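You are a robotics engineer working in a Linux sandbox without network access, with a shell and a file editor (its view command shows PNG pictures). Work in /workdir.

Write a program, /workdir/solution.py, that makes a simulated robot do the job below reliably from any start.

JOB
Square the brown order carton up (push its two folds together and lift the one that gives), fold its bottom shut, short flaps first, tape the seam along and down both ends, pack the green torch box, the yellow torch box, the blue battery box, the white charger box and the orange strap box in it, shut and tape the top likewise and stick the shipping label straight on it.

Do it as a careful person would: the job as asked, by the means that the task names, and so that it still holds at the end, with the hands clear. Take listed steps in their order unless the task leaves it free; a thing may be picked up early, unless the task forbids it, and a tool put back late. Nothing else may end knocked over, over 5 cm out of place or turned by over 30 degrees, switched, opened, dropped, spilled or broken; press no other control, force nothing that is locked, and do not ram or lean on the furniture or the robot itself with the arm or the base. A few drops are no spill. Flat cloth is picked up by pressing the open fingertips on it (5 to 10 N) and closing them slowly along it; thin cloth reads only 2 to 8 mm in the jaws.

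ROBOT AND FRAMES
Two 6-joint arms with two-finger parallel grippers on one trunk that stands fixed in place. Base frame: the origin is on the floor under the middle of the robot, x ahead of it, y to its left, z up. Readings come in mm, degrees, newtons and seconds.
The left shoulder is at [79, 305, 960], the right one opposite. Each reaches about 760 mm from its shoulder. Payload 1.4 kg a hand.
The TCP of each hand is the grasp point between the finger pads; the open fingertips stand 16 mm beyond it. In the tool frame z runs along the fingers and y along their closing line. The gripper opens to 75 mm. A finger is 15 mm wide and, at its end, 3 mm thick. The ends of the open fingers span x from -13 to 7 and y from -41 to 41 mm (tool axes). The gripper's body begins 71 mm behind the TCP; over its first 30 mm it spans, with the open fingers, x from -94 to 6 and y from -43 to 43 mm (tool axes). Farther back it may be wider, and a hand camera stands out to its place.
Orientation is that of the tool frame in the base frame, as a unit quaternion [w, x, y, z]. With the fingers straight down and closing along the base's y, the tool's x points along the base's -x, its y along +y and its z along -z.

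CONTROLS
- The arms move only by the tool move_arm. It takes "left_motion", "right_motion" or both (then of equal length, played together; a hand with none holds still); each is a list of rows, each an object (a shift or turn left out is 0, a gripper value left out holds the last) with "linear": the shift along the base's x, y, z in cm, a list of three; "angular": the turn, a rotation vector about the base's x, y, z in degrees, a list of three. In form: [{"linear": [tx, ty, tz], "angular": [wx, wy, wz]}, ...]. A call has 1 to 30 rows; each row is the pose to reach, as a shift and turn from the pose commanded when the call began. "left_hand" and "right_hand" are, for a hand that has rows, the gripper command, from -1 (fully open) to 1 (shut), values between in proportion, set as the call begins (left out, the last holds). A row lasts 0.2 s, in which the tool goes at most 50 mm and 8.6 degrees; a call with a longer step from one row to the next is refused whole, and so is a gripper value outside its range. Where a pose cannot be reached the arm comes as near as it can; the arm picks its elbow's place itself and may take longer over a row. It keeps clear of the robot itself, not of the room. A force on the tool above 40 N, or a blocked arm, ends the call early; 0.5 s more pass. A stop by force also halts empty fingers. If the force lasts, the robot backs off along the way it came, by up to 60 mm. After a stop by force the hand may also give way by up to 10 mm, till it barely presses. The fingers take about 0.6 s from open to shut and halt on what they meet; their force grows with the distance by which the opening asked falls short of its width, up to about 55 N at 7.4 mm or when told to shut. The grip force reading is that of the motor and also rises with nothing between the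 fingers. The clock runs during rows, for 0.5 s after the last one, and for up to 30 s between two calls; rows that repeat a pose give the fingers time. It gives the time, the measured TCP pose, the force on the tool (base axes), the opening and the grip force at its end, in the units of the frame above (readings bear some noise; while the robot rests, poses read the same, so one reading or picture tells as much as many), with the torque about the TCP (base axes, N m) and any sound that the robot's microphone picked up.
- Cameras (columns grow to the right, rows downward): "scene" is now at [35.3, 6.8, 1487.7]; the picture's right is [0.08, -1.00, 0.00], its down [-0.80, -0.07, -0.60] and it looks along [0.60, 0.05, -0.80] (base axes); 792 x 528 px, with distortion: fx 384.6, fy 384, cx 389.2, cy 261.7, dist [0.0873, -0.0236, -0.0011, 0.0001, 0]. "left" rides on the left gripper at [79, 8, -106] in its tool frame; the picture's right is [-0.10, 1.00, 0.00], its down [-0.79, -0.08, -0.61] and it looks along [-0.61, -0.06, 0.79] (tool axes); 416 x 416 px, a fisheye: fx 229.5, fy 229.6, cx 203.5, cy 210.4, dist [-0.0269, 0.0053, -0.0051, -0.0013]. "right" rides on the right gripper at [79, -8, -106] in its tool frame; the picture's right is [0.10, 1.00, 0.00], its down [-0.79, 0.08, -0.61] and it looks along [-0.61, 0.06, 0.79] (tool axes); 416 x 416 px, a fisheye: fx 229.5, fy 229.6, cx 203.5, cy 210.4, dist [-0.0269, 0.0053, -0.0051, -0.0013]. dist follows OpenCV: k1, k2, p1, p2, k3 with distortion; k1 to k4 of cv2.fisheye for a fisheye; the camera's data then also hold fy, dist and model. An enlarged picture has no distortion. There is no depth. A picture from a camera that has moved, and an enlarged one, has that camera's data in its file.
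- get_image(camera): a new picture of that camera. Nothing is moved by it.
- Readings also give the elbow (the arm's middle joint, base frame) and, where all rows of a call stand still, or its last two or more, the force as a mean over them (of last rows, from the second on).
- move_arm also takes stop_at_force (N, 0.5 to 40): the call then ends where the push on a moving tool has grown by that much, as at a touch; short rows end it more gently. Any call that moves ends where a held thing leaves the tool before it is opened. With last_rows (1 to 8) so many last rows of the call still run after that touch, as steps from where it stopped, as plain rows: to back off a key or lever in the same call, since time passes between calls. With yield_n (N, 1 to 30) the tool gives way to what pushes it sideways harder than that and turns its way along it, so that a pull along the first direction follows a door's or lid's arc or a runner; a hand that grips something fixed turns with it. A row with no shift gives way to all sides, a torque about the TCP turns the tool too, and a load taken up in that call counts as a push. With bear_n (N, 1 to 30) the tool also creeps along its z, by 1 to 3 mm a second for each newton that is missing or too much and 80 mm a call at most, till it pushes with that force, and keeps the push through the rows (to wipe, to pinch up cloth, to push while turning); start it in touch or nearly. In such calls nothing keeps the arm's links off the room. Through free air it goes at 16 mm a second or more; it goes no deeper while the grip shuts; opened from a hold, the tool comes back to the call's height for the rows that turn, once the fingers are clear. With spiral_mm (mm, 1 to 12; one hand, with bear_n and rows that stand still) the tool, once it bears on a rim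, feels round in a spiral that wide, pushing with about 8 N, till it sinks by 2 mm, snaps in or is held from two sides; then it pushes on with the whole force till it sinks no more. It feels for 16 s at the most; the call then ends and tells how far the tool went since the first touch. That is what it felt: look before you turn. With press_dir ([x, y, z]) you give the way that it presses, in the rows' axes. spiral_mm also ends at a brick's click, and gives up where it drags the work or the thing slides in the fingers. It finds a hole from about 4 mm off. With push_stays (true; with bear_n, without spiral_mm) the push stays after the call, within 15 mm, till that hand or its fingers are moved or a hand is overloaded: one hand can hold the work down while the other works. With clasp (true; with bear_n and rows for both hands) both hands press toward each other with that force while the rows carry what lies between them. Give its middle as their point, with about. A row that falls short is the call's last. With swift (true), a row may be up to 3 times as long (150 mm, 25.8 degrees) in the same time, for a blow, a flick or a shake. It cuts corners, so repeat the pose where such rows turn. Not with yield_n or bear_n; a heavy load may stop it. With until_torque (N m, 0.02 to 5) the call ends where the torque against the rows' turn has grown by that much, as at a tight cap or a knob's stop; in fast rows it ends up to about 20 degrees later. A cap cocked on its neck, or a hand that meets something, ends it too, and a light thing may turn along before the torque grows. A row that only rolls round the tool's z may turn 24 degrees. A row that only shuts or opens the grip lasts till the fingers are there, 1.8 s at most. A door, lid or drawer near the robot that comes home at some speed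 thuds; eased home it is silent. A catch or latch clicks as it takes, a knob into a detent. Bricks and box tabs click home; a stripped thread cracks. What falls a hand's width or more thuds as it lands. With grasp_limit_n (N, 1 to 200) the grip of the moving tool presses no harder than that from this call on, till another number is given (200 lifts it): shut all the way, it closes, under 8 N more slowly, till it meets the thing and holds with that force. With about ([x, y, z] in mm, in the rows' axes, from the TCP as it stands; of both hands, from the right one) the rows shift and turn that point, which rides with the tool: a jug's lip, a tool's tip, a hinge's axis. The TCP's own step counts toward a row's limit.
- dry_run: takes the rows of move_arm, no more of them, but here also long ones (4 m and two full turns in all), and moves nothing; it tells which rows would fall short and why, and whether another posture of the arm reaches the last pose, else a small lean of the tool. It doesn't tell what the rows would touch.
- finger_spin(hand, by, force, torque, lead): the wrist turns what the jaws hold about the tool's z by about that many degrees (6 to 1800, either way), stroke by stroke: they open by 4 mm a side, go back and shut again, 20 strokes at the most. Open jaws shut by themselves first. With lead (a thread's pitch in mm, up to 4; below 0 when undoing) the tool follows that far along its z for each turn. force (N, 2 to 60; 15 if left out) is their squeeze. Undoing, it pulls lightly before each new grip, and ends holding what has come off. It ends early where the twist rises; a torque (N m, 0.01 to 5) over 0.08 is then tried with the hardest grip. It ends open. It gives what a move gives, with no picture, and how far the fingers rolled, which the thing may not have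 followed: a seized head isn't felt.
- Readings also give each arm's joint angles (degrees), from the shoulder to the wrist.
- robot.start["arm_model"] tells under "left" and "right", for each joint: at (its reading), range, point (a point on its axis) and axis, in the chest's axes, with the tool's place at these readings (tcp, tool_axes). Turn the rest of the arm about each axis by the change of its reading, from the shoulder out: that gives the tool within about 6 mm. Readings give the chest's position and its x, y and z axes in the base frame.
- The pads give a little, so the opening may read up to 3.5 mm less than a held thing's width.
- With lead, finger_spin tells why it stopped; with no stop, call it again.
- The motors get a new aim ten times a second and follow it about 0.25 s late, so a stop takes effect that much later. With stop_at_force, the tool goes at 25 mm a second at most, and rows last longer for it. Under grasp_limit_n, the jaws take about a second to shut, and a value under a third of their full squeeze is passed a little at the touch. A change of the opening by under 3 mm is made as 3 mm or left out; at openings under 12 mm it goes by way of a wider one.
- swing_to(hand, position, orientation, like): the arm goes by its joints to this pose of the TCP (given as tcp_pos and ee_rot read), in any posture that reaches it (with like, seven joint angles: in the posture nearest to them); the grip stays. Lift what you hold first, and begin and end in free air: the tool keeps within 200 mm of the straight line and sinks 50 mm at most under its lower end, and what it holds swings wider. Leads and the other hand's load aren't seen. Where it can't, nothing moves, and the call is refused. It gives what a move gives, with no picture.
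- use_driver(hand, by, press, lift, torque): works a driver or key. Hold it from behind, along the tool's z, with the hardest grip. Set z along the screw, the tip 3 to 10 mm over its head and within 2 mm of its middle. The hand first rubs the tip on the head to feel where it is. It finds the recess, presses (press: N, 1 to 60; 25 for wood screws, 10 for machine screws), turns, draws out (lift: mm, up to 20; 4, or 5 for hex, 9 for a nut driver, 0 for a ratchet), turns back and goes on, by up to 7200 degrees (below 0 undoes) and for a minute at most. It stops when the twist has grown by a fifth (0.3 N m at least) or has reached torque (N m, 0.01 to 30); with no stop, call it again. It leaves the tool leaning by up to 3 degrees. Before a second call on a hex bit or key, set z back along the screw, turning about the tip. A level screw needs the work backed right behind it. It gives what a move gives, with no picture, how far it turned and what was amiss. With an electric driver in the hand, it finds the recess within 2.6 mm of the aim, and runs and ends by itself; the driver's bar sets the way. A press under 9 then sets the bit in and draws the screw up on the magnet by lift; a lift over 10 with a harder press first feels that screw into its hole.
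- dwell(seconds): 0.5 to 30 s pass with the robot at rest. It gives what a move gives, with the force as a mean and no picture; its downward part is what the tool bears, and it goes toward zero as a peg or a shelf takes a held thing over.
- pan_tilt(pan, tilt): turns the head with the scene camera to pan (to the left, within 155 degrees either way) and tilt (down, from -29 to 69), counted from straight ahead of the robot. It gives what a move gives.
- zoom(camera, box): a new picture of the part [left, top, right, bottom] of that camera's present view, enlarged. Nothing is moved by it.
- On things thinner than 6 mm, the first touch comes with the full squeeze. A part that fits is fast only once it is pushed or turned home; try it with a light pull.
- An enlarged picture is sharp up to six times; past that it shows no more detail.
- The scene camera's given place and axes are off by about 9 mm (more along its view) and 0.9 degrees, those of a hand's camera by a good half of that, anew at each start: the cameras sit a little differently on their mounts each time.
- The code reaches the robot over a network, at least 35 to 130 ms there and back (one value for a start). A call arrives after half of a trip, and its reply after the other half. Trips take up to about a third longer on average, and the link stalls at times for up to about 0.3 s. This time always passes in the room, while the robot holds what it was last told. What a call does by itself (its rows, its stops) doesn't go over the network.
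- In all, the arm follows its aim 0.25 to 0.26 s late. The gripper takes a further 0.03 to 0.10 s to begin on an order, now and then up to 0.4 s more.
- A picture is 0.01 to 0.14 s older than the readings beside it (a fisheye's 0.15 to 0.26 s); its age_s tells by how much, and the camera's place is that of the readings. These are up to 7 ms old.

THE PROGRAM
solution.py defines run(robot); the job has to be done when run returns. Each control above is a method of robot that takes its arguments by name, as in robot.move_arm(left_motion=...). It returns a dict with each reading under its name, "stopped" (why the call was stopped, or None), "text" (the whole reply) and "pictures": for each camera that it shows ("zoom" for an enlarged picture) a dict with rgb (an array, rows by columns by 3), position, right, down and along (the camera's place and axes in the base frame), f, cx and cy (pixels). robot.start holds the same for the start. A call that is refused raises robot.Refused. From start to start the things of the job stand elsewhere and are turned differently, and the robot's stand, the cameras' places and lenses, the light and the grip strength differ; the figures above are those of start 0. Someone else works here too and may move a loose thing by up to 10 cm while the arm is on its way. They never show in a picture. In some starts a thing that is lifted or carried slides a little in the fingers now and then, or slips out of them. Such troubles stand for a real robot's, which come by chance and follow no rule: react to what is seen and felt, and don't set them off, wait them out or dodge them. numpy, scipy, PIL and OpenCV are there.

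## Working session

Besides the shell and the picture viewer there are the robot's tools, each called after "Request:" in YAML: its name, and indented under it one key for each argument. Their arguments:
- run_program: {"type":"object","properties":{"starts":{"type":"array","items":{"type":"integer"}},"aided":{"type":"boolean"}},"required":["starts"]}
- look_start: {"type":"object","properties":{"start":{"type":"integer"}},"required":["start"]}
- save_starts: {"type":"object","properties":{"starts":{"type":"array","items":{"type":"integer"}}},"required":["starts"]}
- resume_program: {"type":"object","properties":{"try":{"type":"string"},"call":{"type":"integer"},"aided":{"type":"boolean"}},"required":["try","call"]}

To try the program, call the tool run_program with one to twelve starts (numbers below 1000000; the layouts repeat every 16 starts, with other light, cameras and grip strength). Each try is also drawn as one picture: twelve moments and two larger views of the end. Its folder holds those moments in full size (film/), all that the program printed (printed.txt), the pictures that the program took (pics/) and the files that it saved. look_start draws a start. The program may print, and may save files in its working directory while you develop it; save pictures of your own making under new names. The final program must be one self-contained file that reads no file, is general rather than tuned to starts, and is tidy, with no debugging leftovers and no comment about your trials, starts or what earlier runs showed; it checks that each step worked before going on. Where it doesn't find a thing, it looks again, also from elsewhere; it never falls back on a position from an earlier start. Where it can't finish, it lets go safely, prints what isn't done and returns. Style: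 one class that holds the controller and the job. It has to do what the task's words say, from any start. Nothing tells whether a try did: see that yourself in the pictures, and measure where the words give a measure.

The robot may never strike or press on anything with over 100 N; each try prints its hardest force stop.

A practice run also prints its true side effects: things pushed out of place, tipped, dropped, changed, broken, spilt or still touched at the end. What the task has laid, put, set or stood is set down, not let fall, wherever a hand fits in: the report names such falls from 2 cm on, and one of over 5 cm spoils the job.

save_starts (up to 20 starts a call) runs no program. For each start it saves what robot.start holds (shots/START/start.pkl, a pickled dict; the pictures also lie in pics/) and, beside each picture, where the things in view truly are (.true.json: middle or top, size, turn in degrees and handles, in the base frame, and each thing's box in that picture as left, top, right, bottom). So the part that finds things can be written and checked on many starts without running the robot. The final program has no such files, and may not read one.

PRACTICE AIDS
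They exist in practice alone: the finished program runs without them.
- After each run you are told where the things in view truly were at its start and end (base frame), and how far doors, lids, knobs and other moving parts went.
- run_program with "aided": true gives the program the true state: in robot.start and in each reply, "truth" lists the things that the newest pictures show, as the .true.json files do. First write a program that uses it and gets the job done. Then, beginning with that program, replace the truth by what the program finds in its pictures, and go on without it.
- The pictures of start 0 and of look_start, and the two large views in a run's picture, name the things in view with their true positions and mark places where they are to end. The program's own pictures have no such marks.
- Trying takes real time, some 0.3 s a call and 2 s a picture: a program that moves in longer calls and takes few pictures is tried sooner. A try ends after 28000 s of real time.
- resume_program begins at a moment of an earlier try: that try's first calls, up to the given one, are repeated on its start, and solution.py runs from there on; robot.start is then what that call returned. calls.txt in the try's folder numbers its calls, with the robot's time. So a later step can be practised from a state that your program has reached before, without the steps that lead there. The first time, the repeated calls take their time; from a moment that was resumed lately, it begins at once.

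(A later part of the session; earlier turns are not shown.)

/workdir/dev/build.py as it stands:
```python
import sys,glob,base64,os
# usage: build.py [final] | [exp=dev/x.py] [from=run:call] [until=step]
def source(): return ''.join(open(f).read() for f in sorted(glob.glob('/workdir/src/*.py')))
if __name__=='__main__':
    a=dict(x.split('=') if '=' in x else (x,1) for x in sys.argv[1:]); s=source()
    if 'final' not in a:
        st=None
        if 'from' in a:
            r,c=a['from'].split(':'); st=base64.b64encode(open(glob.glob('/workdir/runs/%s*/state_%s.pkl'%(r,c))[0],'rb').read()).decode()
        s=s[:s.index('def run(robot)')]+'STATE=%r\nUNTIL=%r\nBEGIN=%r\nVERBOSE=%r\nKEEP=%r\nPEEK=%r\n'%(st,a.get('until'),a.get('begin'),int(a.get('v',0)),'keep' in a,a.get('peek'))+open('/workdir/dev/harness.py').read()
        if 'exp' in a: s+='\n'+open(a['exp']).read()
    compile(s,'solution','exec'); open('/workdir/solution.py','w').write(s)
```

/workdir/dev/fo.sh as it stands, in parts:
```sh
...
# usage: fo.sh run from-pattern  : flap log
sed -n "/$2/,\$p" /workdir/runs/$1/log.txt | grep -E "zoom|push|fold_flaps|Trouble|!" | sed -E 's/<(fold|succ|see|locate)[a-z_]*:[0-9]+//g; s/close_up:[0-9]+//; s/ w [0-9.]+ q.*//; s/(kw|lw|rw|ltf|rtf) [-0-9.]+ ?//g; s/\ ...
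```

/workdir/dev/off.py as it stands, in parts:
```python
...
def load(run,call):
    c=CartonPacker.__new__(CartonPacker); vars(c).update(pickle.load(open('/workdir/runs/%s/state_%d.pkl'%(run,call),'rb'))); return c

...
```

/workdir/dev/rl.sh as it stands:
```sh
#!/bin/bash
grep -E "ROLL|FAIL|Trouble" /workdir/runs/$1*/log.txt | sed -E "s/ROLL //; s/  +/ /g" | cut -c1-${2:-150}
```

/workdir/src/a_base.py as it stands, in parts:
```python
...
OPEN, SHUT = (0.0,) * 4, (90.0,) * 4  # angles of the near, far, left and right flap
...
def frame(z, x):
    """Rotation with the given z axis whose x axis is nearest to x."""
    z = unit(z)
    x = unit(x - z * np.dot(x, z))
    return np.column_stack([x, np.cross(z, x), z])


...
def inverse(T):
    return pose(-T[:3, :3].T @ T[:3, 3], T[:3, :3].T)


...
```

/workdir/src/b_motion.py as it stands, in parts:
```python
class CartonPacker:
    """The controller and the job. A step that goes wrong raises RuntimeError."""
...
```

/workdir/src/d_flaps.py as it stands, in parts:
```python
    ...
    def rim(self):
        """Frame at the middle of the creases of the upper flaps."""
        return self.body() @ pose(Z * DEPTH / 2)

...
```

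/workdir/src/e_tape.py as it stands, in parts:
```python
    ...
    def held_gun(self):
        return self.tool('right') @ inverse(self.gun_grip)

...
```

View /workdir/tmp/s.png

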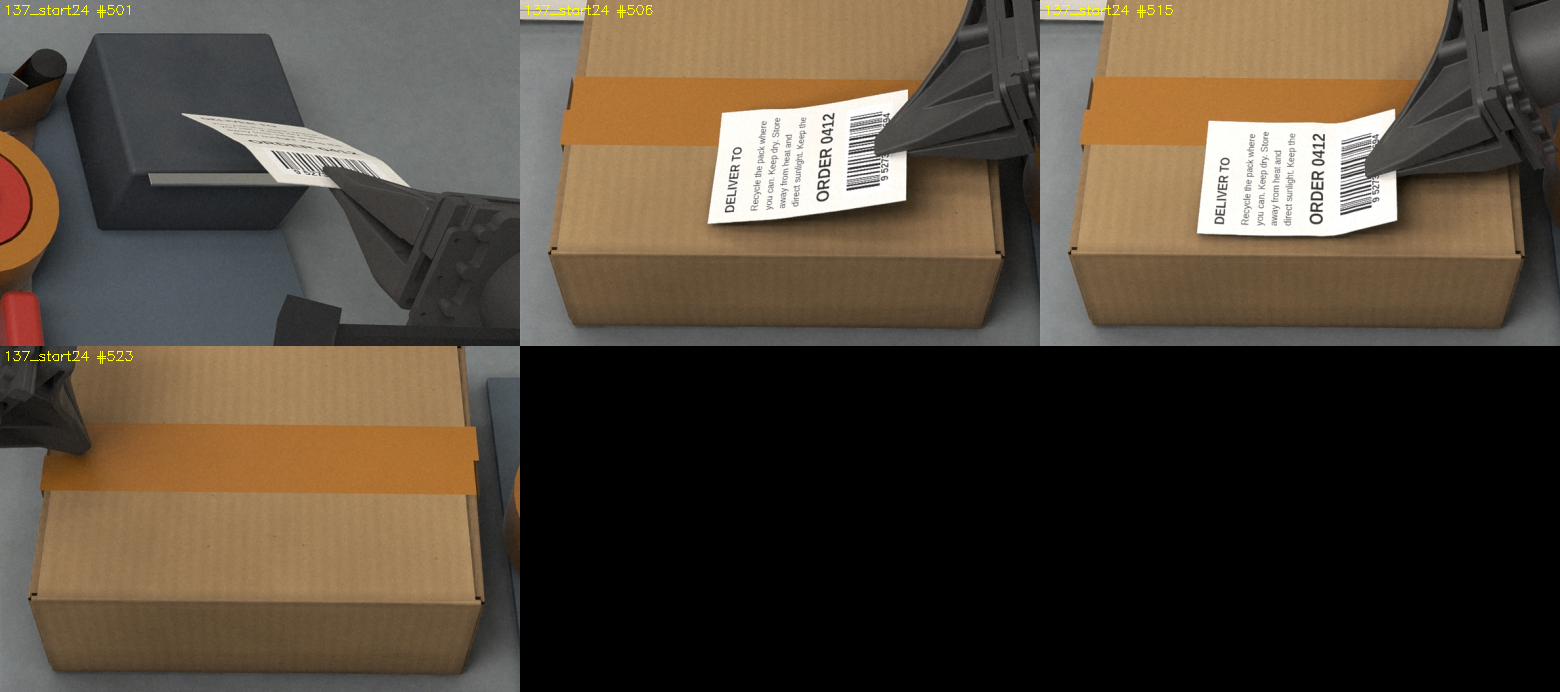

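```bash
cd /workdir; sed -n '/^#28[0-9] /,/^#303 /p' runs/137_start26/log.txt | grep -v "^#[0-9]* zoom" | cut -c1-200 | head -24; echo; sed -n '/STEP 10/,/^#446 /p' runs/137_start26/log.txt | grep -v "^#[0-9]* zoom" | sed -E 's/ w [0-9.]+ q/ q/; s/  +/ /g' | cut -c1-190 | head -64
```

```text
#280 travel:827<set_in:1799 l p [387.1 110.3 995.9] lag [-0.8 -1.6  4.1] F [ 1.9 -1.2 -0.6] w 41.2 q [ 31  24  70  80  80 -58]
#281 set_in:1800<pack_box:1848 l p [385.5 109.5 883.6] lag [ 0.7 -0.8  1.4] F [ 1.4 -2.   0.6] w 41.2 q [ 31  25  95  54  80 -58]
#282 descend:738<set_in:1802 l p [383.9 110.1 852.8] lag [ 0.3 -1.3  1.3] F [-0.6  0.6 -0.5] w 41.2 q [ 31  27  99  48  80 -58]
#283 descend:741<set_in:1802 l p [384.1 108.8 818.9] lag [ 0.3 -1.4  0.5] F [ 0.8  0.7 -0.5] w 41.2 q [ 32  30 103  41  80 -58]
#284 descend:741<set_in:1802 l p [384.3 107.6 784. ] lag [ 0.1 -0.2 -0.6] F [-0.8  0.5 -0.6] w 41.2 q [ 32  35 105  34  80 -58]
#285 set_in:1803<pack_box:1848 l p [384.3 107.6 784. ] lag [ 0.1 -0.2 -0.6] F [ 0.4  0.8 -0.8] w 41.2 q [ 32  35 105  34  80 -58]
#286 grip:734<set_in:1805 l p [384.  107.6 784. ] lag [ 0.4 -0.2 -0.6] F [ 0.3  1.  -0.9] w 44.8 q [ 32  35 105  34  80 -58]
#287 grip:734<set_in:1807 l p [384.1 107.6 784.1] lag [ 0.3 -0.2 -0.7] F [ 0.1  0.1 -0.1] w 42.0 q [ 32  35 105  34  80 -58]
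#288 pack_box:1850<pack:1863 l p [382.6 109.  835.3] lag [ 1.9 -1.6  3.1] F [ 0.2  0.2 -1. ] w 42.0 q [ 32  29 101  45  80 -58]
#289 pack_box:1853<pack:1863 l p [ 386.8  108.5 1000.3] lag [-0.6 -1.  -0.3] F [-1.4  0.6  0.1] w 42.0 q [ 32  24  70  80  80 -58]
#290 travel:827<park:839 l p [ 118.2  568.  1047. ] lag [-2.3 -1.   1.9] F [0.1 1.2 0.1] w 42.0 q [-75   1  88  80  90 -20]
#291 see_carton [386.7 131.6  -0.2] 90.0 ('err', array([ 0.2, -4. ,  0. ]), 0.8, 0)
#292 see_box white [607.9 565.9 765. ] err [-0.1  0.9  0. ] 0.3
#293 see_box white [607.9 565.9 765. ] err [-0.1  0.9  0. ] 0.4
#294 travel:827<draw_nearer:1723 l p [634.2 580.8 823. ] lag [-2.   0.3 -2. ] F [-3.4 -1.5  0.1] w 0.0 q [-22  67  45  36  92 -86]
#295 draw_nearer:1724<take_box:1752 l p [635.3 581.4 793.9] lag [-21.3 -10.2 -32.2] F [-0.6  0.   3.5] w 0.0 q [-22  69  48  30  92 -87]
#296 ! draw_nearer:1725<take_box:1752 ['stopped in row 4 (left hand): the force on the tool passed its limit at 40 N (the readings are from after the stop); the commanded pose is now the measured one'
#298 Trouble ('stopped in row 4 (left hand): the force on the tool passed its limit at 40 N (the readings are from after the stop); the commanded pose is now the measured one') draw_nearer:1725<take_b
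#299 back_off:836<let_go:1981 l p [598.5 564.2 835.5] lag [ 1.  -0.7  3.9] F [ 0.4  1.7 -0.4] w 0.0 q [-21  58  57  38  92 -86]
#300 back_off:836<let_go:1981 r p [ 116.6 -567.5 1048.5] lag [0. 0. 0.] F [0.8 0.1 0.1] w 74.9 q [-75   0  88  80  90 -20]
#301 travel:827<park:839 l p [ 116.8  566.8 1047.6] lag [-0.8  0.1  1.3] F [0.2 1.2 2. ] w 0.0 q [-75   0  88  80  90 -20]
#302 travel:827<park:839 r p [ 115.9 -567.5 1048.5] lag [0.  0.6 0.4] F [ 0.9 -0.2  0. ] w 74.9 q [-75   0  88  80  90 -20]
#303 get_image overview:856<succeeds:1995 (([478.0, 134.0, 790.0], -91.0, 90), 'ltf 1')

#408 STEP 10 tape the top t=778
#409 see_gun gun [ 477.4 -305.8 777. ] err [ 0.4 -0.8 0. ] 0.4
#410 travel:827<take_gun:1435 r p [ 445.1 -259.1 855.5] lag [ 0.6 -2.2 0.5] F [ 2.1 0.3 -0.1] q [ 9 30 95 57 83 -98]
#411 see_gun gun [ 477.5 -306.4 777. ] err [ 0.5 -1.4 0. ] 0.2
#412 descend:738<take_gun:1439 r p [ 446. -259.8 814. ] lag [-0.5 -1.5 -3. ] F [-0.1 0.5 -0.2] q [ 9 33 100 48 83 -98]
#413 descend:741<take_gun:1439 r p [ 445.9 -261.2 790.5] lag [-0.9 -1.7 -2.5] F [ 0.7 -0.4 0.8] q [ 9 36 102 43 83 -98]
#414 descend:741<take_gun:1439 r p [ 445.9 -261.6 770.4] lag [-0.9 -1.3 -2.4] F [0.2 0. 0.6] q [ 9 38 103 40 83 -98]
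#415 grip:734<take_gun:1440 r p [ 442. -262.5 769.7] lag [ 3.3 -0.3 -1.7] F [-1.5 0.1 0.7] q [ 9 38 103 41 83 -98]
#416 take_gun:1445<tape_seam:1645 r p [ 440.6 -262.5 837.5] lag [14. -5.1 14.8] F [-0.3 -0.8 -3.4] q [ 9 31 97 54 83 -98]
#418 travel:827<tape_right_end:1586 r p [ 499. -215.5 976.4] lag [ 6.4 1.5 38.8] F [-0.9 0.4 -3.5] q [ 15 7 148 -63 104 11]
#419 see_carton [456.4 37.1 1.3] 90.0 ('err', array([ 1.9, -2.3, 0. ]), 0.3, 0)
#420 ROLL sight [ 1.8 -16.2 -7.4] ('centre err', array([ 3.8, -13.3, -10.1]), 145.0, 131, 83, 82)
#421 ! roll:1508<_roll:2121 ['heard: rip']
#421 roll:1508<_roll:2121 r p [ 490. -148.1 969.2] lag [ 2.2 39.5 66.4] F [-3.6 -6.5 -3.6] q [ 28 12 145 -65 118 12]
#421 ROLL (-140.5, -64.0) (6.5, 0) -> [ 0.4 -135.6 -59.3] ['rip']
#422 ! roll:1508<_roll:2121 ['heard: snap, rip']
#422 roll:1508<_roll:2121 r p [ 474.6 -147.7 1023.9] lag [-1.7 24.7 61.5] F [-0.4 -4.1 -5.2] q [ 30 1 145 -60 120 8]
#422 ROLL (-140.5, -8) (4.5, 0) -> [ -0.2 -137.2 -7.6] ['snap', 'rip']
#423 roll:1508<_roll:2121 r p [ 472.8 -133.4 1042.6] lag [ 2.4 2.8 43.7] F [ 0.2 -0.2 -4.4] q [ 32 -2 142 -54 120 10]
#423 ROLL (-132, 12) (1.8, -0.7) -> [ -4.3 -118.5 13. ] []
#424 ! roll:1508<_roll:2121 ['heard: rip, rip']
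#424 roll:1508<_roll:2121 r p [ 459.5 -79. 1043.3] lag [-0.3 1.9 -6.6] F [ 0. -0.2 0.4] q [ 43 6 138 -62 131 -1]
#424 ROLL (-90, 12) (1.5, -6) -> [ -5.8 -87.1 5.6] ['rip', 'rip']
#425 ROLL sight [ 2.6 -16.7 -1.1] ('centre err', array([ 4.4, -12.4, -4.1]), -32.0, 102, 91, 89)
#426 ! roll:1508<_roll:2121 ['heard: rip, rip, rip']
#426 roll:1508<_roll:2121 r p [ 460.5 46.6 1046.7] lag [ -2.5 2.6 -17.5] F [-0.2 -1.7 2.3] q [ 56 25 113 -61 144 -10]
#426 ROLL (22, 12) (1, -6.5) -> [ 0.3 21.8 12.1] ['rip', 'rip', 'rip']
#427 tape_seam:1651<succeeds:1996 l p [447.5 161.5 904.5] lag [ 1.4 -0.5 4.4] F [-0.4 -0.8 -2. ] q [ 6 28 93 53 41 -81]
#428 travel:827<tape_seam:1652 l p [ 357.1 436.4 1329.8] lag [-2. 1.3 1.2] F [1.2 0. 0.5] q [-25 -10 55 60 90 0]
#429 ! roll:1508<_roll:2121 ['heard: rip, rip']
#429 roll:1508<_roll:2121 r p [398.6 224.3 983.6] lag [-1.9 3.9 8.2] F [-0.6 -2.3 0.7] q [ 70 52 86 -58 132 -59]
#429 ROLL (50, 12) (0, -5.5) -> [-3.8 45.3 0.6] ['rip', 'rip']
#430 see_carton [452.3 39.1 1.6] 90.0 ('err', array([-2.2, -0.3, 0. ]), 0.6, 0)
#431 ROLL sight [ 6.1 -13.1 10.3] ('centre err', array([ 6.3, -12.2, 8.2]), -66.0, -66, 94, 93)
#432 roll:1508<_roll:2121 r p [385.1 287.2 984.7] lag [-2.8 3. -8.5] F [-1.1 -3.2 2.2] q [ 73 63 65 -51 132 -61]
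#432 ROLL (110, 12) (1, -6.5) -> [ -0.2 114.5 12.7] []
#433 roll:1508<_roll:2121 r p [386.7 215.9 983. ] lag [ 1.8 -1.1 -6.5] F [-0.6 0.7 1.6] q [ 71 50 93 -64 130 -60]
#433 ROLL (40, 12) (0, -6) -> [-2. 42.2 11.4] []
#434 ROLL sight [ 5.3 -10.6 10.9] ('centre err', array([ 8.1, -11.3, 8.1]), -62.0, -63, 95, 95)
#435 roll:1508<_roll:2121 r p [386.6 284.2 983.5] lag [-3.5 3.4 -7.8] F [ 0.8 -2.6 1.7] q [ 73 63 67 -51 132 -61]
#435 ROLL (110, 12) (1, -6.5) -> [ 0.6 112.7 13.3] []
#436 roll:1508<_roll:2121 r p [387.9 212.4 982.6] lag [ 1.3 -0.1 -6.7] F [-0.6 -1. 1.5] q [ 70 50 94 -64 130 -60]
#436 ROLL (40, 12) (0, -6) -> [-2.5 40.8 11.6] []
#437 ROLL sight [ 4.6 -10.5 11.4] ('centre err', array([ 7.4, -10.8, 8.1]), -63.0, -63, 95, 95)
#438 roll:1508<_roll:2121 r p [387.5 285.1 983.9] lag [-3.7 2.5 -8.7] F [ 0.2 -2.9 2.5] q [ 73 63 66 -51 132 -61]
#438 ROLL (110, 12) (1, -6.5) -> [ 0.9 113.9 14. ] []
#439 roll:1508<_roll:2121 r p [389.7 213.4 983.3] lag [ 0.2 -1.1 -7.8] F [-0.3 0.1 1.5] q [ 70 50 93 -64 130 -60]
#439 ROLL (40, 12) (0, -6) -> [-1.4 42. 12.5] []
#439 Trouble ('the tape does not stick') tape_along:1611<tape_seam:1656
#440 back_off:836<let_go:1981 l p [ 357.2 436. 1329.6] lag [-0.4 0.6 0.5] F [0.4 0. 1. ] q [-24 -10 55 60 90 0]
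#441 back_off:836<let_go:1981 r p [388.9 213.1 991.5] lag [ 0.7 0.2 38. ] F [ 0.4 -0.1 -4.5] q [ 70 46 93 -54 130 -58]
#442 travel:827<let_go:1986 l p [ 356. 436.7 1331.4] lag [-0.8 1. -0.5] F [ 0.3 -0.9 -1.1] q [-25 -10 55 60 90 0]
#443 ! travel:827<lay_gun:1453 ['heard: snap']
#443 travel:827<lay_gun:1453 r p [ 440.3 -262.9 832.2] lag [14.7 -5.2 10. ] F [-1.3 0.4 -3.8] q [ 9 31 99 52 83 -98]
#444 lay_gun:1454<let_go:1987 r p [ 438.7 -262.8 770.7] lag [ 3.8 -0.3 -3. ] F [-1.6 1.1 1.4] q [ 9 38 103 41 83 -98]
#445 grip:734<lay_gun:1456 r p [ 440.3 -263.1 769.4] lag [ 2.1 0.1 -1.7] F [-1.4 0.2 1.4] q [ 9 38 103 41 83 -98]
#446 lay_gun:1458<let_go:1987 r p [ 438.9 -263.1 850.8] lag [3.5 0.1 1.9] F [ 0.3 -0.7 -0.5] q [ 9 29 97 56 83 -98]
#449 STEP 10 tape the top t=880
#450 travel:827<reach_for:1116 l p [449. 108.6 910.8] lag [-1.6 -0.6 -1.4] F [-0.6 0.2 0.2] q [ 13 26 96 41 42 -67]
#451 see_carton [456.2 36.1 1. ] 90.0 ('err', array([ 1.7, -3.3, 0. ]), 0.0, 0)
#452 hold_flaps:1633<tape_seam:1644 l p [448.2 103.7 854. ] lag [-37.1 26.1 -52.1] F [-0.1 0.1 12.2] q [ 14 31 101 32 43 -69]
#453 see_gun gun [ 477.8 -301.5 777. ] err [ 0.8 -0.5 0. ] 0.2
#454 travel:827<take_gun:1435 r p [ 442.4 -260.6 859.7] lag [-0. 0.8 -3.7] F [-0.6 0.2 0.9] q [ 9 28 97 57 83 -103]
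#455 see_gun gun [ 479.5 -302.3 777. ] err [ 2.5 -1.3 0. ] 0.7
```

```bash
cd /workdir; python3 dev/picn.py 3 620 137_start26:420,425,431,434,437,451 && echo ok; bash dev/rl.sh 137_start24 130 | tail -22
```

```text
ok
#238 Trouble ('stopped in row 6 (left hand): the held thing left the tool; the commanded pose is now the measured one') take_box:1
#253 Trouble ('stopped in row 6 (left hand): the held thing left the tool; the commanded pose is now the measured one') take_box:1
#447 sight [15.5 4.8 -5.7] ('centre err', array([10.8, 5.5, -2.2]), 114.0, 129, 83, 82)
#448 (-140.5, -64.0) (6.5, 0) -> [ 3.9 -138.1 -60. ] ['rip']
#449 (-140.5, -8) (4.5, 0) -> [ 0.8 -102.9 12.4] ['snap', 'rip']
#450 (-132, 12) (1.8, -0.7) -> [ -3.2 -119.2 14.8] []
#451 (-90, 12) (1.5, -6) -> [ -8.1 -87.7 2.8] ['rip']
#452 sight [13.7 3.3 3.6] ('centre err', array([6.6, 5.3, 4.6]), 84.0, 108, 91, 88)
#453 (22, 12) (1, -6.5) -> [ 0.9 26. 12.6] ['rip', 'rip', 'rip']
#456 (50, 12) (0, -5.5) -> [ 7.2 56.7 26.1] ['rip']
#458 sight [ 10.5 4.6 -11.8] ('centre err', array([ 3.2, 2.7, -4.6]), -68.0, -68, 96, 97)
#459 (110, 12) (1, -6.5) -> [ 2.5 118.4 13.2] ['rip', 'rip']
#461 (110, 12) (0, -6) -> [ -0.5 113.7 13. ] []
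#464 (141, -10) (-0.5, -0.5) -> [ -0.1 142.4 -8. ] []
#465 (140.5, -16) (-7, 0) -> [ -0.7 136.1 -12.3] ['rip']
#466 (140.5, -64.0) (-7, -1.5) -> [ -1.8 136.9 -63.5] ['rip', 'snap', 'rip']
#467 (143.5, -56.0) () -> [ -0.3 145. -54.7] []
#470 (0, 40) () -> [ 1.8 1.9 41.4] ['snap']
#523 Trouble ('the label does not lie on the carton') rub_label:1944
#533 Trouble ('the label does not lie on the carton') rub_label:1944
#543 Trouble ('the label does not lie on the carton') rub_label:1944
#553 Trouble ('the label does not lie on the carton') rub_label:1944
```

View /workdir/tmp/s.png

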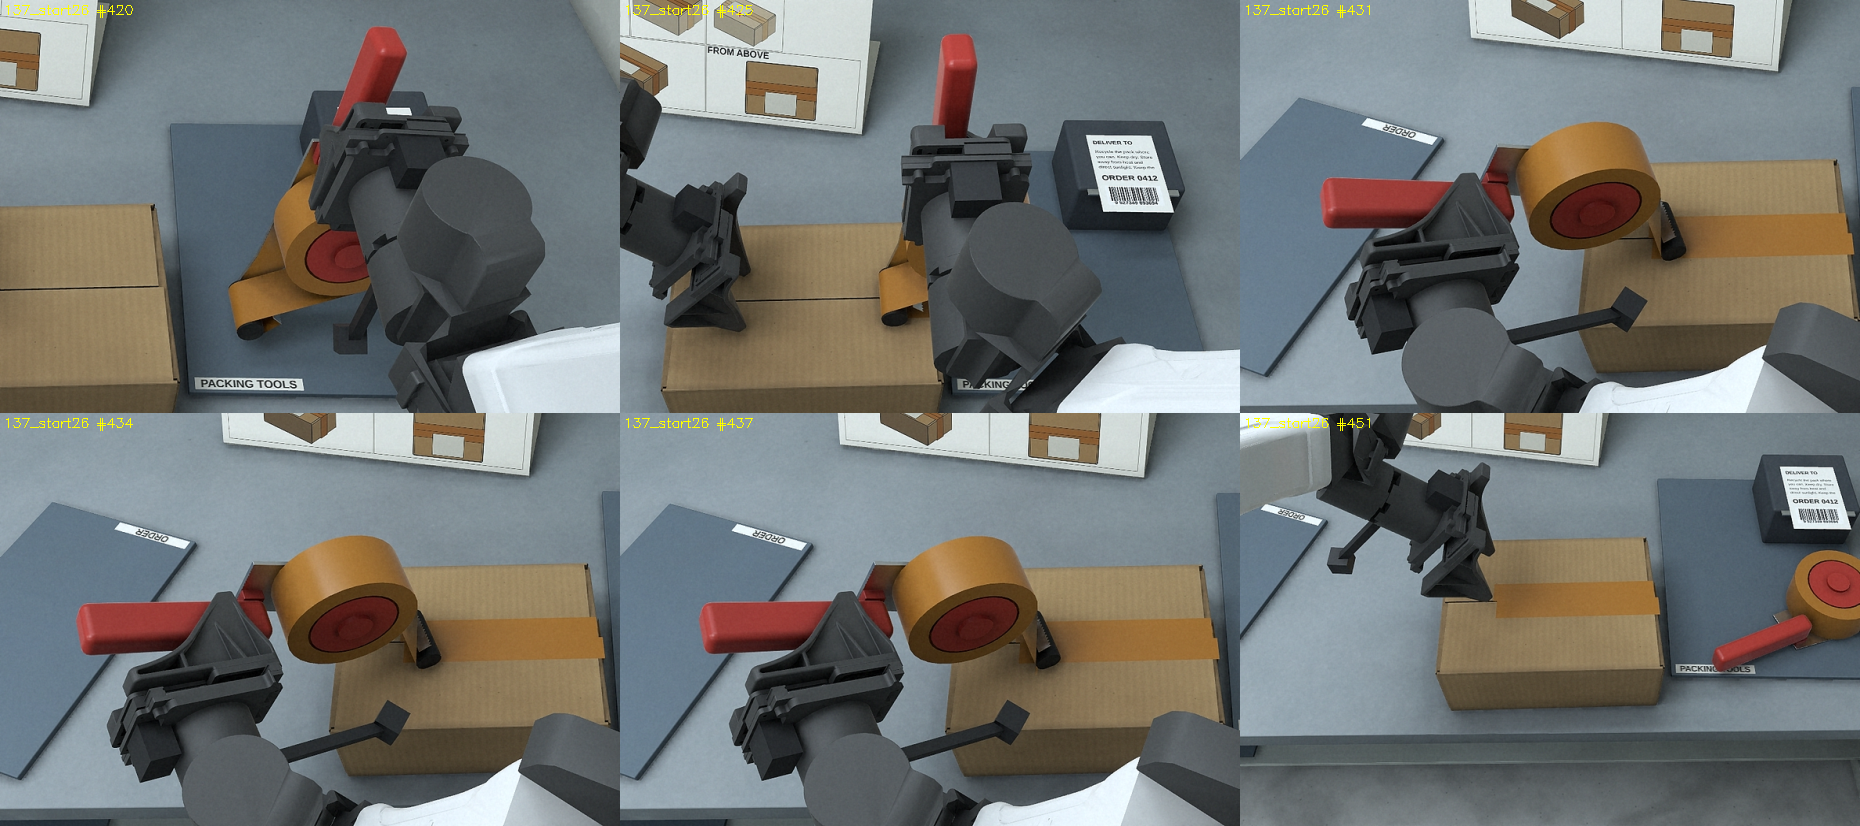

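```bash
cd /workdir; bash dev/rl.sh 137_start26 120 | sed -n '/^#46/,/^#565/p' | sed -E "s/\('centre err.*//" ; sed -n '/^#456 /,/^#467 /p' runs/137_start24/log.txt | grep " r p" | sed -E 's/ w [0-9.]+ q/ q/; s/  +/ /g' | cut -c1-190;  python3 dev/picn.py 3 620 137_start26:504,564,624 && echo ok
```

```text
#464 sight [ 1.4 -17.1 -8. ] 
#465 (-140.5, -64.0) (6.5, 0) -> [ 0.9 -133.8 -59.3] ['rip']
#466 (-140.5, -8) (4.5, 0) -> [ -1.4 -136.8 -7.7] ['snap', 'rip']
#467 (-132, 12) (1.8, -0.7) -> [ -4. -118.1 13.1] []
#468 (-90, 12) (1.5, -6) -> [ -6.6 -87.4 5.7] ['rip']
#469 sight [-2.6 6.4 -1.7] 
#470 (22, 12) (1, -6.5) -> [-0.8 23.5 11.4] ['rip', 'rip']
#473 (50, 12) (0, -5.5) -> [-3.7 46.8 -1.4] ['rip']
#475 sight [ 5.9 -13.1 11.7] 
#476 (110, 12) (1, -6.5) -> [ 0.5 113.9 13.4] ['rip', 'rip', 'rip']
#478 (110, 12) (0, -6) -> [ -0.3 112.9 12.6] []
#481 (141, -10) (-0.5, -0.5) -> [ -0.8 143. -7.1] []
#482 (140.5, -16) (-7, 0) -> [ 0.2 137. -11.5] []
#483 (140.5, -64.0) (-7, -1.5) -> [ -2.4 137.5 -65.5] []
#484 (143.5, -56.0) () -> [ -0.3 148.1 -51. ] []
#485 (143.5, -16) () -> [ -1. 146.7 -19.9] []
#486 (140.5, -16) (-8.5, 0) -> [ -1. 134.9 -15. ] []
#487 (140.5, -64.0) (-8.5, -1.5) -> [ -2.7 135.9 -64.8] []
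#488 (143.5, -56.0) () -> [ -1. 146.8 -53.3] []
#489 (143.5, -16) () -> [ -1.3 145.5 -19.7] []
#490 (140.5, -16) (-10, 0) -> [ -1.3 131.1 -13.5] []
#491 (140.5, -64.0) (-10, -1.5) -> [ -2.8 131.4 -64.4] []
#492 (143.5, -56.0) () -> [ 0.4 148.5 -49.3] []
#493 (143.5, -16) () -> [ -0.7 146.4 -19.8] []
#496 (0, 40) () -> [ 1.7 3.9 43. ] ['snap']
#504 Trouble ('the tape has a gap') tape_seam:1670
#524 sight [ 1.5 -17.9 -7.4] 
#525 (-140.5, -64.0) (6.5, 0) -> [ 0.6 -135.3 -59.5] ['rip']
#526 (-140.5, -8) (4.5, 0) -> [ 1.1 -137. -6.2] ['snap', 'rip']
#527 (-132, 12) (1.8, -0.7) -> [ -3.4 -116.3 15.5] []
#528 (-90, 12) (1.5, -6) -> [ -7.7 -86.5 5.8] ['rip', 'rip']
#529 sight [-1.7 7.7 -1.2] 
#530 (22, 12) (1, -6.5) -> [-2.4 22.3 11.7] ['rip', 'rip']
#533 (50, 12) (0, -5.5) -> [-3.9 45.3 -0.4] ['rip']
#535 sight [ 4.5 -12.6 11.1] 
#536 (110, 12) (1, -6.5) -> [ -0.9 115.7 13.7] ['rip', 'rip']
#538 (110, 12) (0, -6) -> [ -2. 114.6 12.9] []
#541 (141, -10) (-0.5, -0.5) -> [ -1.7 143. -7.4] []
#542 (140.5, -16) (-7, 0) -> [ -0.5 137. -12.3] []
#543 (140.5, -64.0) (-7, -1.5) -> [ -2.4 137.7 -67. ] []
#544 (143.5, -56.0) () -> [ -1. 146.2 -52.4] []
#545 (143.5, -16) () -> [ -1. 146.3 -19.5] []
#546 (140.5, -16) (-8.5, 0) -> [ -0.6 134.8 -15.4] []
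#547 (140.5, -64.0) (-8.5, -1.5) -> [ -3.1 135.3 -63.2] []
#548 (143.5, -56.0) () -> [ 0. 149.5 -47.8] []
#549 (143.5, -16) () -> [ 0.1 146.5 -16.8] []
#550 (140.5, -16) (-10, 0) -> [ -1.1 131.4 -14.1] []
#551 (140.5, -64.0) (-10, -1.5) -> [ -2.3 131.8 -65.2] []
#552 (143.5, -56.0) () -> [ -0.5 147.9 -48.3] []
#553 (143.5, -16) () -> [ -1. 145.2 -18.8] []
#556 (0, 40) () -> [ 1. 3.8 41. ] ['snap']
#564 Trouble ('the tape has a gap') tape_seam:1670
#584 sight [ 2.9 -17. -7.6] 
#585 (-140.5, -64.0) (6.5, 0) -> [ 0.5 -135.1 -59.3] ['rip']
#586 (-140.5, -8) (4.5, 0) -> [ 0.1 -136.4 -6.3] ['snap', 'rip']
#587 (-132, 12) (1.8, -0.7) -> [ -2.6 -116.6 15. ] []
#588 (-90, 12) (1.5, -6) -> [ -6.6 -87.5 4.9] ['rip']
#589 sight [-2.2 10.2 -0.5] 
#590 (22, 12) (1, -6.5) -> [-1.1 22.2 11.3] ['rip', 'rip', 'rip']
#593 (50, 12) (0, -5.5) -> [-4.1 47.6 0.5] ['rip']
#595 sight [ 5. -11.6 11. ] 
#596 (110, 12) (1, -6.5) -> [ 1.6 115.2 13.7] ['rip', 'rip', 'rip']
#598 (110, 12) (0, -6) -> [ 0. 114.4 12.9] []
#601 (141, -10) (-0.5, -0.5) -> [ -1.7 142.7 -7.9] []
#602 (140.5, -16) (-7, 0) -> [ -0.8 136.7 -13. ] []
#603 (140.5, -64.0) (-7, -1.5) -> [ -3.3 137.4 -67.4] []
#604 (143.5, -56.0) () -> [ -0.8 146.4 -54.9] []
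#605 (143.5, -16) () -> [ -0.3 146.6 -17.9] []
#606 (140.5, -16) (-8.5, 0) -> [ -0.9 134.2 -15.8] []
#607 (140.5, -64.0) (-8.5, -1.5) -> [ -2.5 134.7 -66.2] []
#608 (143.5, -56.0) () -> [ 0. 147. -50.3] []
#609 (143.5, -16) () -> [ -0. 145.7 -18.6] []
#610 (140.5, -16) (-10, 0) -> [ -1.7 130.6 -15.3] []
#611 (140.5, -64.0) (-10, -1.5) -> [ -2.8 131.2 -64.7] []
#612 (143.5, -56.0) () -> [ -0.1 147.7 -49.5] []
#613 (143.5, -16) () -> [ -0.1 145.2 -18.5] []
#616 (0, 40) () -> [ 0.5 3.6 41.5] ['snap']
#624 Trouble ('the tape has a gap') tape_seam:1670
#456 roll:1508<_roll:2121 r p [ 408.6 190.2 1004.6] lag [ -0.9 -1.2 -17.6] F [-0.5 -1. 3.7] q [ 69 50 88 -62 140 -67]
#459 roll:1508<_roll:2121 r p [ 399.9 246.1 1008.1] lag [-2.7 4. -8. ] F [-0.4 -2.4 1.6] q [ 72 60 64 -42 145 -62]
#461 roll:1508<_roll:2121 r p [ 403.6 246.3 1006. ] lag [ 0.5 0.2 -7.2] F [-1.6 -1.7 3. ] q [ 72 62 61 -43 147 -64]
#464 roll:1508<_roll:2121 r p [405. 277.6 982.6] lag [ 0.6 -2.2 26.1] F [ 0. -0.5 -4.6] q [ 73 75 40 -34 148 -65]
#465 roll:1508<_roll:2121 r p [406.5 272.5 977.6] lag [ 15.8 -33.6 5.7] F [-0.5 4.2 -3.3] q [ 73 75 41 -36 149 -66]
#466 roll:1508<_roll:2121 r p [405.2 273.1 926.6] lag [ 17.1 -34.6 -3.4] F [-0.8 4.3 -2.2] q [ 73 81 40 -41 148 -66]
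#467 roll:1508<_roll:2121 r p [403.4 281. 934.8] lag [ 1.2 1.2 32.9] F [-0.7 -5.1 -3.8] q [ 73 82 37 -39 148 -66]
ok
```

View /workdir/tmp/s.png

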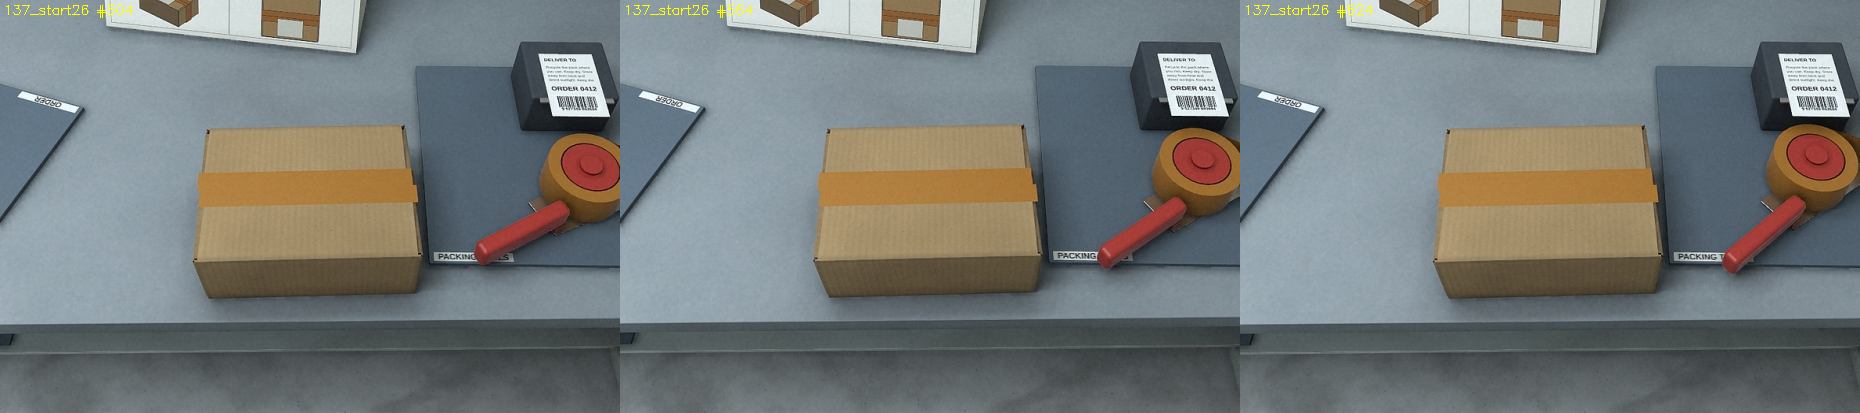

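```bash
cd /workdir; cat dev/off.py; cat > tmp/att.py <<'EOF'
exec(open('dev/off.py').read())
import glob,os
for d in sorted(glob.glob('runs/1[0-3][0-9]_*')):
    if not os.path.exists(d+'/log.txt'): continue
    for line in open(d+'/log.txt'):
        m=re.match(r'#(\d+) ROLL \((140\.5, -64\.0|110, 12)\) \((-7, -1\.5|1, -6\.5)\) -> (\[.*?\]) (.*)',line)
        if not m: continue
        try: s=pickle.load(open(d+'/state_%s.pkl'%m[1],'rb'))
        except Exception as e: continue
        c=CartonPacker.__new__(CartonPacker); vars(c).update(s)
        try:
            G=inverse(c.rim())@c.held_gun()
        except Exception as e: continue
        R=G[:3,:3]@frame(-X,-Z).T
        a=Rotation.from_matrix(R).as_euler('ZYX',degrees=True)
        print(d[5:],m[1],'wall' if '140' in m[2] else 'top ','B' if c.lower==OPEN else 'T','lean %.0f slew %.0f tilt %.0f'%(-a[2],a[0],a[1]),'y %.0f'%c.place[1],'err',np.round(c.roller_error),m[5].count('rip'))
EOF
python3 tmp/att.py
```

```text
# offline: state + picture of a call
import sys,glob,pickle,json,re,os
sys.path.insert(0,'/workdir/dev')
from build import source
exec(source())
np.set_printoptions(precision=2,suppress=True,linewidth=200)
from picn import pics_of
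def load(run,call):
    c=CartonPacker.__new__(CartonPacker); vars(c).update(pickle.load(open('/workdir/runs/%s/state_%d.pkl'%(run,call),'rb'))); return c

def view_of(run,call,c):
    f=pics_of(run)[call]; j=json.load(open(f[:-3]+'json')); v={k:np.array(x) if isinstance(x,list) else x for k,x in j.items()}
    v['rgb']=cv2.imread(f)[...,::-1].copy(); return remounted(v,c.mount)
import time
class Fake:
    """ideal arms: they reach every row"""
    class Refused(Exception): pass
    def __init__(s):
        s.T={h:forward(h,PARKED) for h in HANDS}; s.w={h:0. for h in HANDS}; s.hook=None; s.clock=0.; s.start=s.reply()
    def reply(s):
        r=dict(stopped=None,text='',clock=s.clock)
        for h in HANDS:
            x,y,z,w=Rotation.from_matrix(s.T[h][:3,:3]).as_quat(); r.update({h+'_tcp_pos':s.T[h][:3,3].copy(),h+'_ee_rot':[w,x,y,z],h+'_grip_width':s.w[h],h+'_joint angles':[0]*7,h+'_ft_force':[0,0,0]})
        return r
    def move_arm(s,**k):
        A=dict(s.T); hands=[h for h in HANDS if h+'_motion' in k]
        for h in hands:
            if h+'_hand' in k: s.w[h]=(1-k[h+'_hand'])*37.5
        for i in range(len(k[hands[0]+'_motion'])):
            for h in hands:
                row=k[h+'_motion'][i]; s.T[h]=pose(A[h][:3,3]+10*np.array(row['linear']),from_rotvec(row['angular'])@A[h][:3,:3])
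            s.clock+=.2
            if s.hook: s.hook(hands)
        s.clock+=.5; return s.reply()
    def __getattr__(s,n): return lambda **k:s.reply()
107_start1 141 top  B lean 63 slew 14 tilt -4 y -1 err [-5. -5. -1.] 2
108_start1 141 top  B lean 62 slew 15 tilt -5 y -0 err [12. -2. -9.] 2
112_start1 140 top  B lean 61 slew 14 tilt -2 y -0 err [11. -3. -8.] 2
112_start1 146 wall B lean 61 slew 13 tilt -2 y 1 err [11. -3. -8.] 1
113_start1 415 top  T lean 54 slew 14 tilt -5 y -1 err [11. -6. -8.] 2
113_start1 421 wall T lean 56 slew 13 tilt -4 y 0 err [11. -6. -8.] 2
125_start18 157 top  B lean 61 slew 20 tilt -4 y 47 err [ 15. -11.   2.] 2
125_start18 163 wall B lean 61 slew 20 tilt -4 y 46 err [ 15. -11.   2.] 1
125_start24 192 top  B lean 60 slew 17 tilt -5 y -11 err [ 10.   5. -15.] 2
125_start24 198 wall B lean 61 slew 16 tilt -4 y -9 err [ 10.   5. -15.] 1
127_start16 153 top  B lean 61 slew 15 tilt -2 y -2 err [  9. -11.   3.] 2
136_start16 161 top  B lean 61 slew 15 tilt -2 y -2 err [  7. -12.   5.] 2
136_start16 167 wall B lean 62 slew 13 tilt -2 y -1 err [  7. -12.   5.] 1
136_start18 158 top  B lean 52 slew 21 tilt -4 y 46 err [ 17. -13.   1.] 2
136_start24 178 top  B lean 60 slew 11 tilt -5 y -11 err [ 13.   6. -14.] 2
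136_start24 186 wall B lean 55 slew 11 tilt -3 y -9 err [ 13.   6. -14.] 0
136_start24 238 top  B lean 60 slew 9 tilt -4 y -31 err [ 12.   9. -14.] 2
136_start31 219 top  B lean 55 slew 21 tilt -4 y 10 err [11. -6. -1.] 0
136_start31 222 top  B lean 55 slew 20 tilt -4 y 10 err [10. -5. -2.] 2
136_start31 228 wall B lean 55 slew 20 tilt -4 y 9 err [10. -5. -2.] 0
137_start24 188 top  B lean 58 slew 6 tilt -2 y -7 err [  9.   6. -13.] 2
137_start24 195 wall B lean 60 slew 6 tilt -3 y -5 err [  9.   6. -13.] 1
137_start24 459 top  T lean 55 slew 14 tilt -3 y -0 err [ 10.   5. -12.] 2
137_start24 466 wall T lean 57 slew 13 tilt -3 y 2 err [ 10.   5. -12.] 2
137_start26 164 top  B lean 57 slew 12 tilt -1 y 31 err [ 4. -8.  8.] 2
137_start26 171 wall B lean 58 slew 9 tilt 0 y 30 err [ 4. -8.  8.] 1
137_start26 432 top  T lean 52 slew 23 tilt -5 y 39 err [  6. -13.  10.] 0
137_start26 435 top  T lean 53 slew 23 tilt -5 y 39 err [  5. -11.  11.] 0
137_start26 438 top  T lean 53 slew 23 tilt -5 y 39 err [  5. -10.  11.] 0
137_start26 476 top  T lean 54 slew 19 tilt -5 y 39 err [  6. -13.  12.] 3
137_start26 483 wall T lean 54 slew 21 tilt -1 y 37 err [  6. -13.  12.] 0
137_start26 536 top  T lean 54 slew 19 tilt -4 y 39 err [  5. -13.  11.] 2
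137_start26 543 wall T lean 53 slew 21 tilt -1 y 37 err [  5. -13.  11.] 0
137_start26 596 top  T lean 54 slew 19 tilt -4 y 39 err [  5. -12.  11.] 3
137_start26 603 wall T lean 53 slew 21 tilt -1 y 37 err [  5. -12.  11.] 0
```

```bash
cd /workdir; cat dev/layouts.py; cat tmp/t5.py
```

```text
"""true layouts from shots -> a packer with ideal arms and no vision"""
exec(open('/workdir/dev/off.py').read())
def truth_of(s):
    t=[]
    for cam in ('scene','left','right'):
        u=json.load(open('/workdir/shots/%d/pics/000_%s.true.json'%(s,cam))); t+=u if isinstance(u,list) else u['things']
    return {x['name']:x for x in t}
LAY=[(515,127,-10),(390,179,7),(449,233,10),(529,130,0),(508,77,4),(439,130,19),(402,84,13),(435,132,9),(418,232,-5),(398,126,3),(502,228,12),(515,173,-1),(413,76,-11),(493,126,-5),(378,103,1),(336,176,-8)]
CARDS=json.load(open('/workdir/dev/cards.json')) if os.path.exists('/workdir/dev/cards.json') else {}
class Ideal(CartonPacker):
    def __init__(c,s):
        super().__init__(Fake()); c.robot.hook=c.check; c.opening={h:0 for h in HANDS}; T=truth_of(s); c.worst={}; c.skip=()
        l=T['shipping label']; L=c.poses['label']=level(*l['centre'][:2],wrap(l['yaw']+90,180),823); c.set_gun(L@pose((-67,155.5,-46))); c.poses['gun home']=c.poses['gun']
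        c.solids['feeder']=[solid(L,(26,0,-38),(114,116,76)),solid(L,(0,0,0),(*LABEL_SIZE,2))]
        for k in GOODS:
            t=[x for n,x in T.items() if n.startswith(k)][0]; c.poses[k]=level(*t['centre'][:2],t['yaw'],t['centre'][2]); c.solids[k]=[solid(c.poses[k],(0,0,0),GOODS[k])]
        g,y=c.poses['green'][:3,3],c.poses['yellow'][:3,3]; p=g+120*unit(y-g)
        c.poses['order board']=level(*p[:2],heading(c.poses['green'])); c.poses['tools board']=L@pose((-65,70,-83))
        for n,size in (('order board',(210,320,8)),('tools board',(340,270,8))): c.solids[n]=[solid(c.poses[n],(0,0,4),size)]
        c.solids['card']=[sign_solid(level(*CARDS.get(str(s),(LAY[s][0]+250,80,0))))]
        x,y,w=LAY[s]; c.set_carton((*apply(level(x,y,w),(0,-90,0))[:2],w)); c.head=dict(position=vec(35,0,1488))
    def check(c,hands):
        f=sys._getframe(3)
        while f.f_code.co_name in('call','send','play','go','go_both','grip','squeeze','roll','_roll'): f=f.f_back
        w=c.worst.setdefault('%s:%d'%(f.f_code.co_name,(f.f_back if f.f_code.co_name=='travel' else f).f_lineno),{})
        def low(k,v):
            if v<w.get(k,1e9): w[k]=v
        B={}
        for h in HANDS:
            q,m=solve(h,c.robot.T[h]); B[h]=c.beads(h,q,c.opening[h])
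            if h in hands:
                low('ik',m)
                for n,sol in c.solids.items():
                    if n not in c.skip and (n!='carton' or f.f_code.co_name=='travel'): low(n,gap_to_solids(B[h][UPPER_BEADS:]+(0,0,1000,0),[(shifted(T,1000*Z),s) for T,s in sol]))
        low('arms',gap_to_beads(B['left'],B['right'])-20)
    def report(c,limit=12):
        out='; '.join('%s: %s'%(n,' '.join('%s=%.0f'%kv for kv in w.items() if kv[1]<(5 if kv[0]=='ik' else limit))) for n,w in c.worst.items() if any(v<(5 if k=='ik' else limit) for k,v in w.items())); c.worst={}; return out
for _n in dir(CartonPacker):
    if _n.startswith('see_'): setattr(Ideal,_n,lambda *a,**k:None)
Ideal.box_has_moved=lambda *a:False
def attempt(c,f,*a,**k):
    try: f(*a,**k)
    except RuntimeError as e:
        import traceback; c.worst['ERR %s %s'%(e,[(x.name,x.lineno) for x in traceback.extract_tb(e.__traceback__)[1:]])]={'ik':-99}
_w=CartonPacker.width
Ideal.width=lambda c,h:max(_w(c,h),getattr(c,'fakew',{}).get(h,0))
def gun_step(c,f,*a,**k):
    c.fakew={'right':23}; attempt(c,f,*a,**k); c.fakew={}
Ideal.sight_gun=lambda *a,**k:None
Ideal.tape_shows=lambda *a:True
def _roll(c,*st,**k):
    CartonPacker.roll(c,*st,**k); y,z=st[-1][:2]; return vec(0,y+5*(y<0),z),True
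Ideal.roll=_roll
Ideal.fold_far_flap=lambda c:(c.go(right=[shifted(c.tool('right'),8*Z),*[shifted(c.on_far_flap(c.rim(),-20),c.rim()[:3,:3]@s) for s in ((-96,-165,0),(0,-110,0),(0,0,0))]]),c.fold_long_flap('right',0))
exec(open('dev/layouts.py').read())
_p=CartonPacker.left_end_attitude
def pf(c):
    t=time.time(); a=_p(c); c.info=(a,"%.1fs"%(time.time()-t)); return a
CartonPacker.left_end_attitude=pf
def one(s):
    out=[]
    for lower in (OPEN,SHUT):
        c=Ideal(s); c.set_gun(c.ready_place()); c.lying=False; c.shear=90.; c.lower=lower; c.set_carton(c.work_place()); c.info=()
        if lower==SHUT:
            for k in GOODS: del c.solids[k]
        attempt(c,c.fold_flaps); r=c.report(); c.skip=('gun','tools board'); gun_step(c,c.tape_seam)
        out.append(' '.join(map(str,(s,c.place,*c.info,r,'|',c.report(10)))))
    return '\n'.join(out)
from multiprocessing import Pool
for o in Pool(2).imap(one,[int(a) for a in sys.argv[1:]] or range(16)): print(o,flush=True)
```

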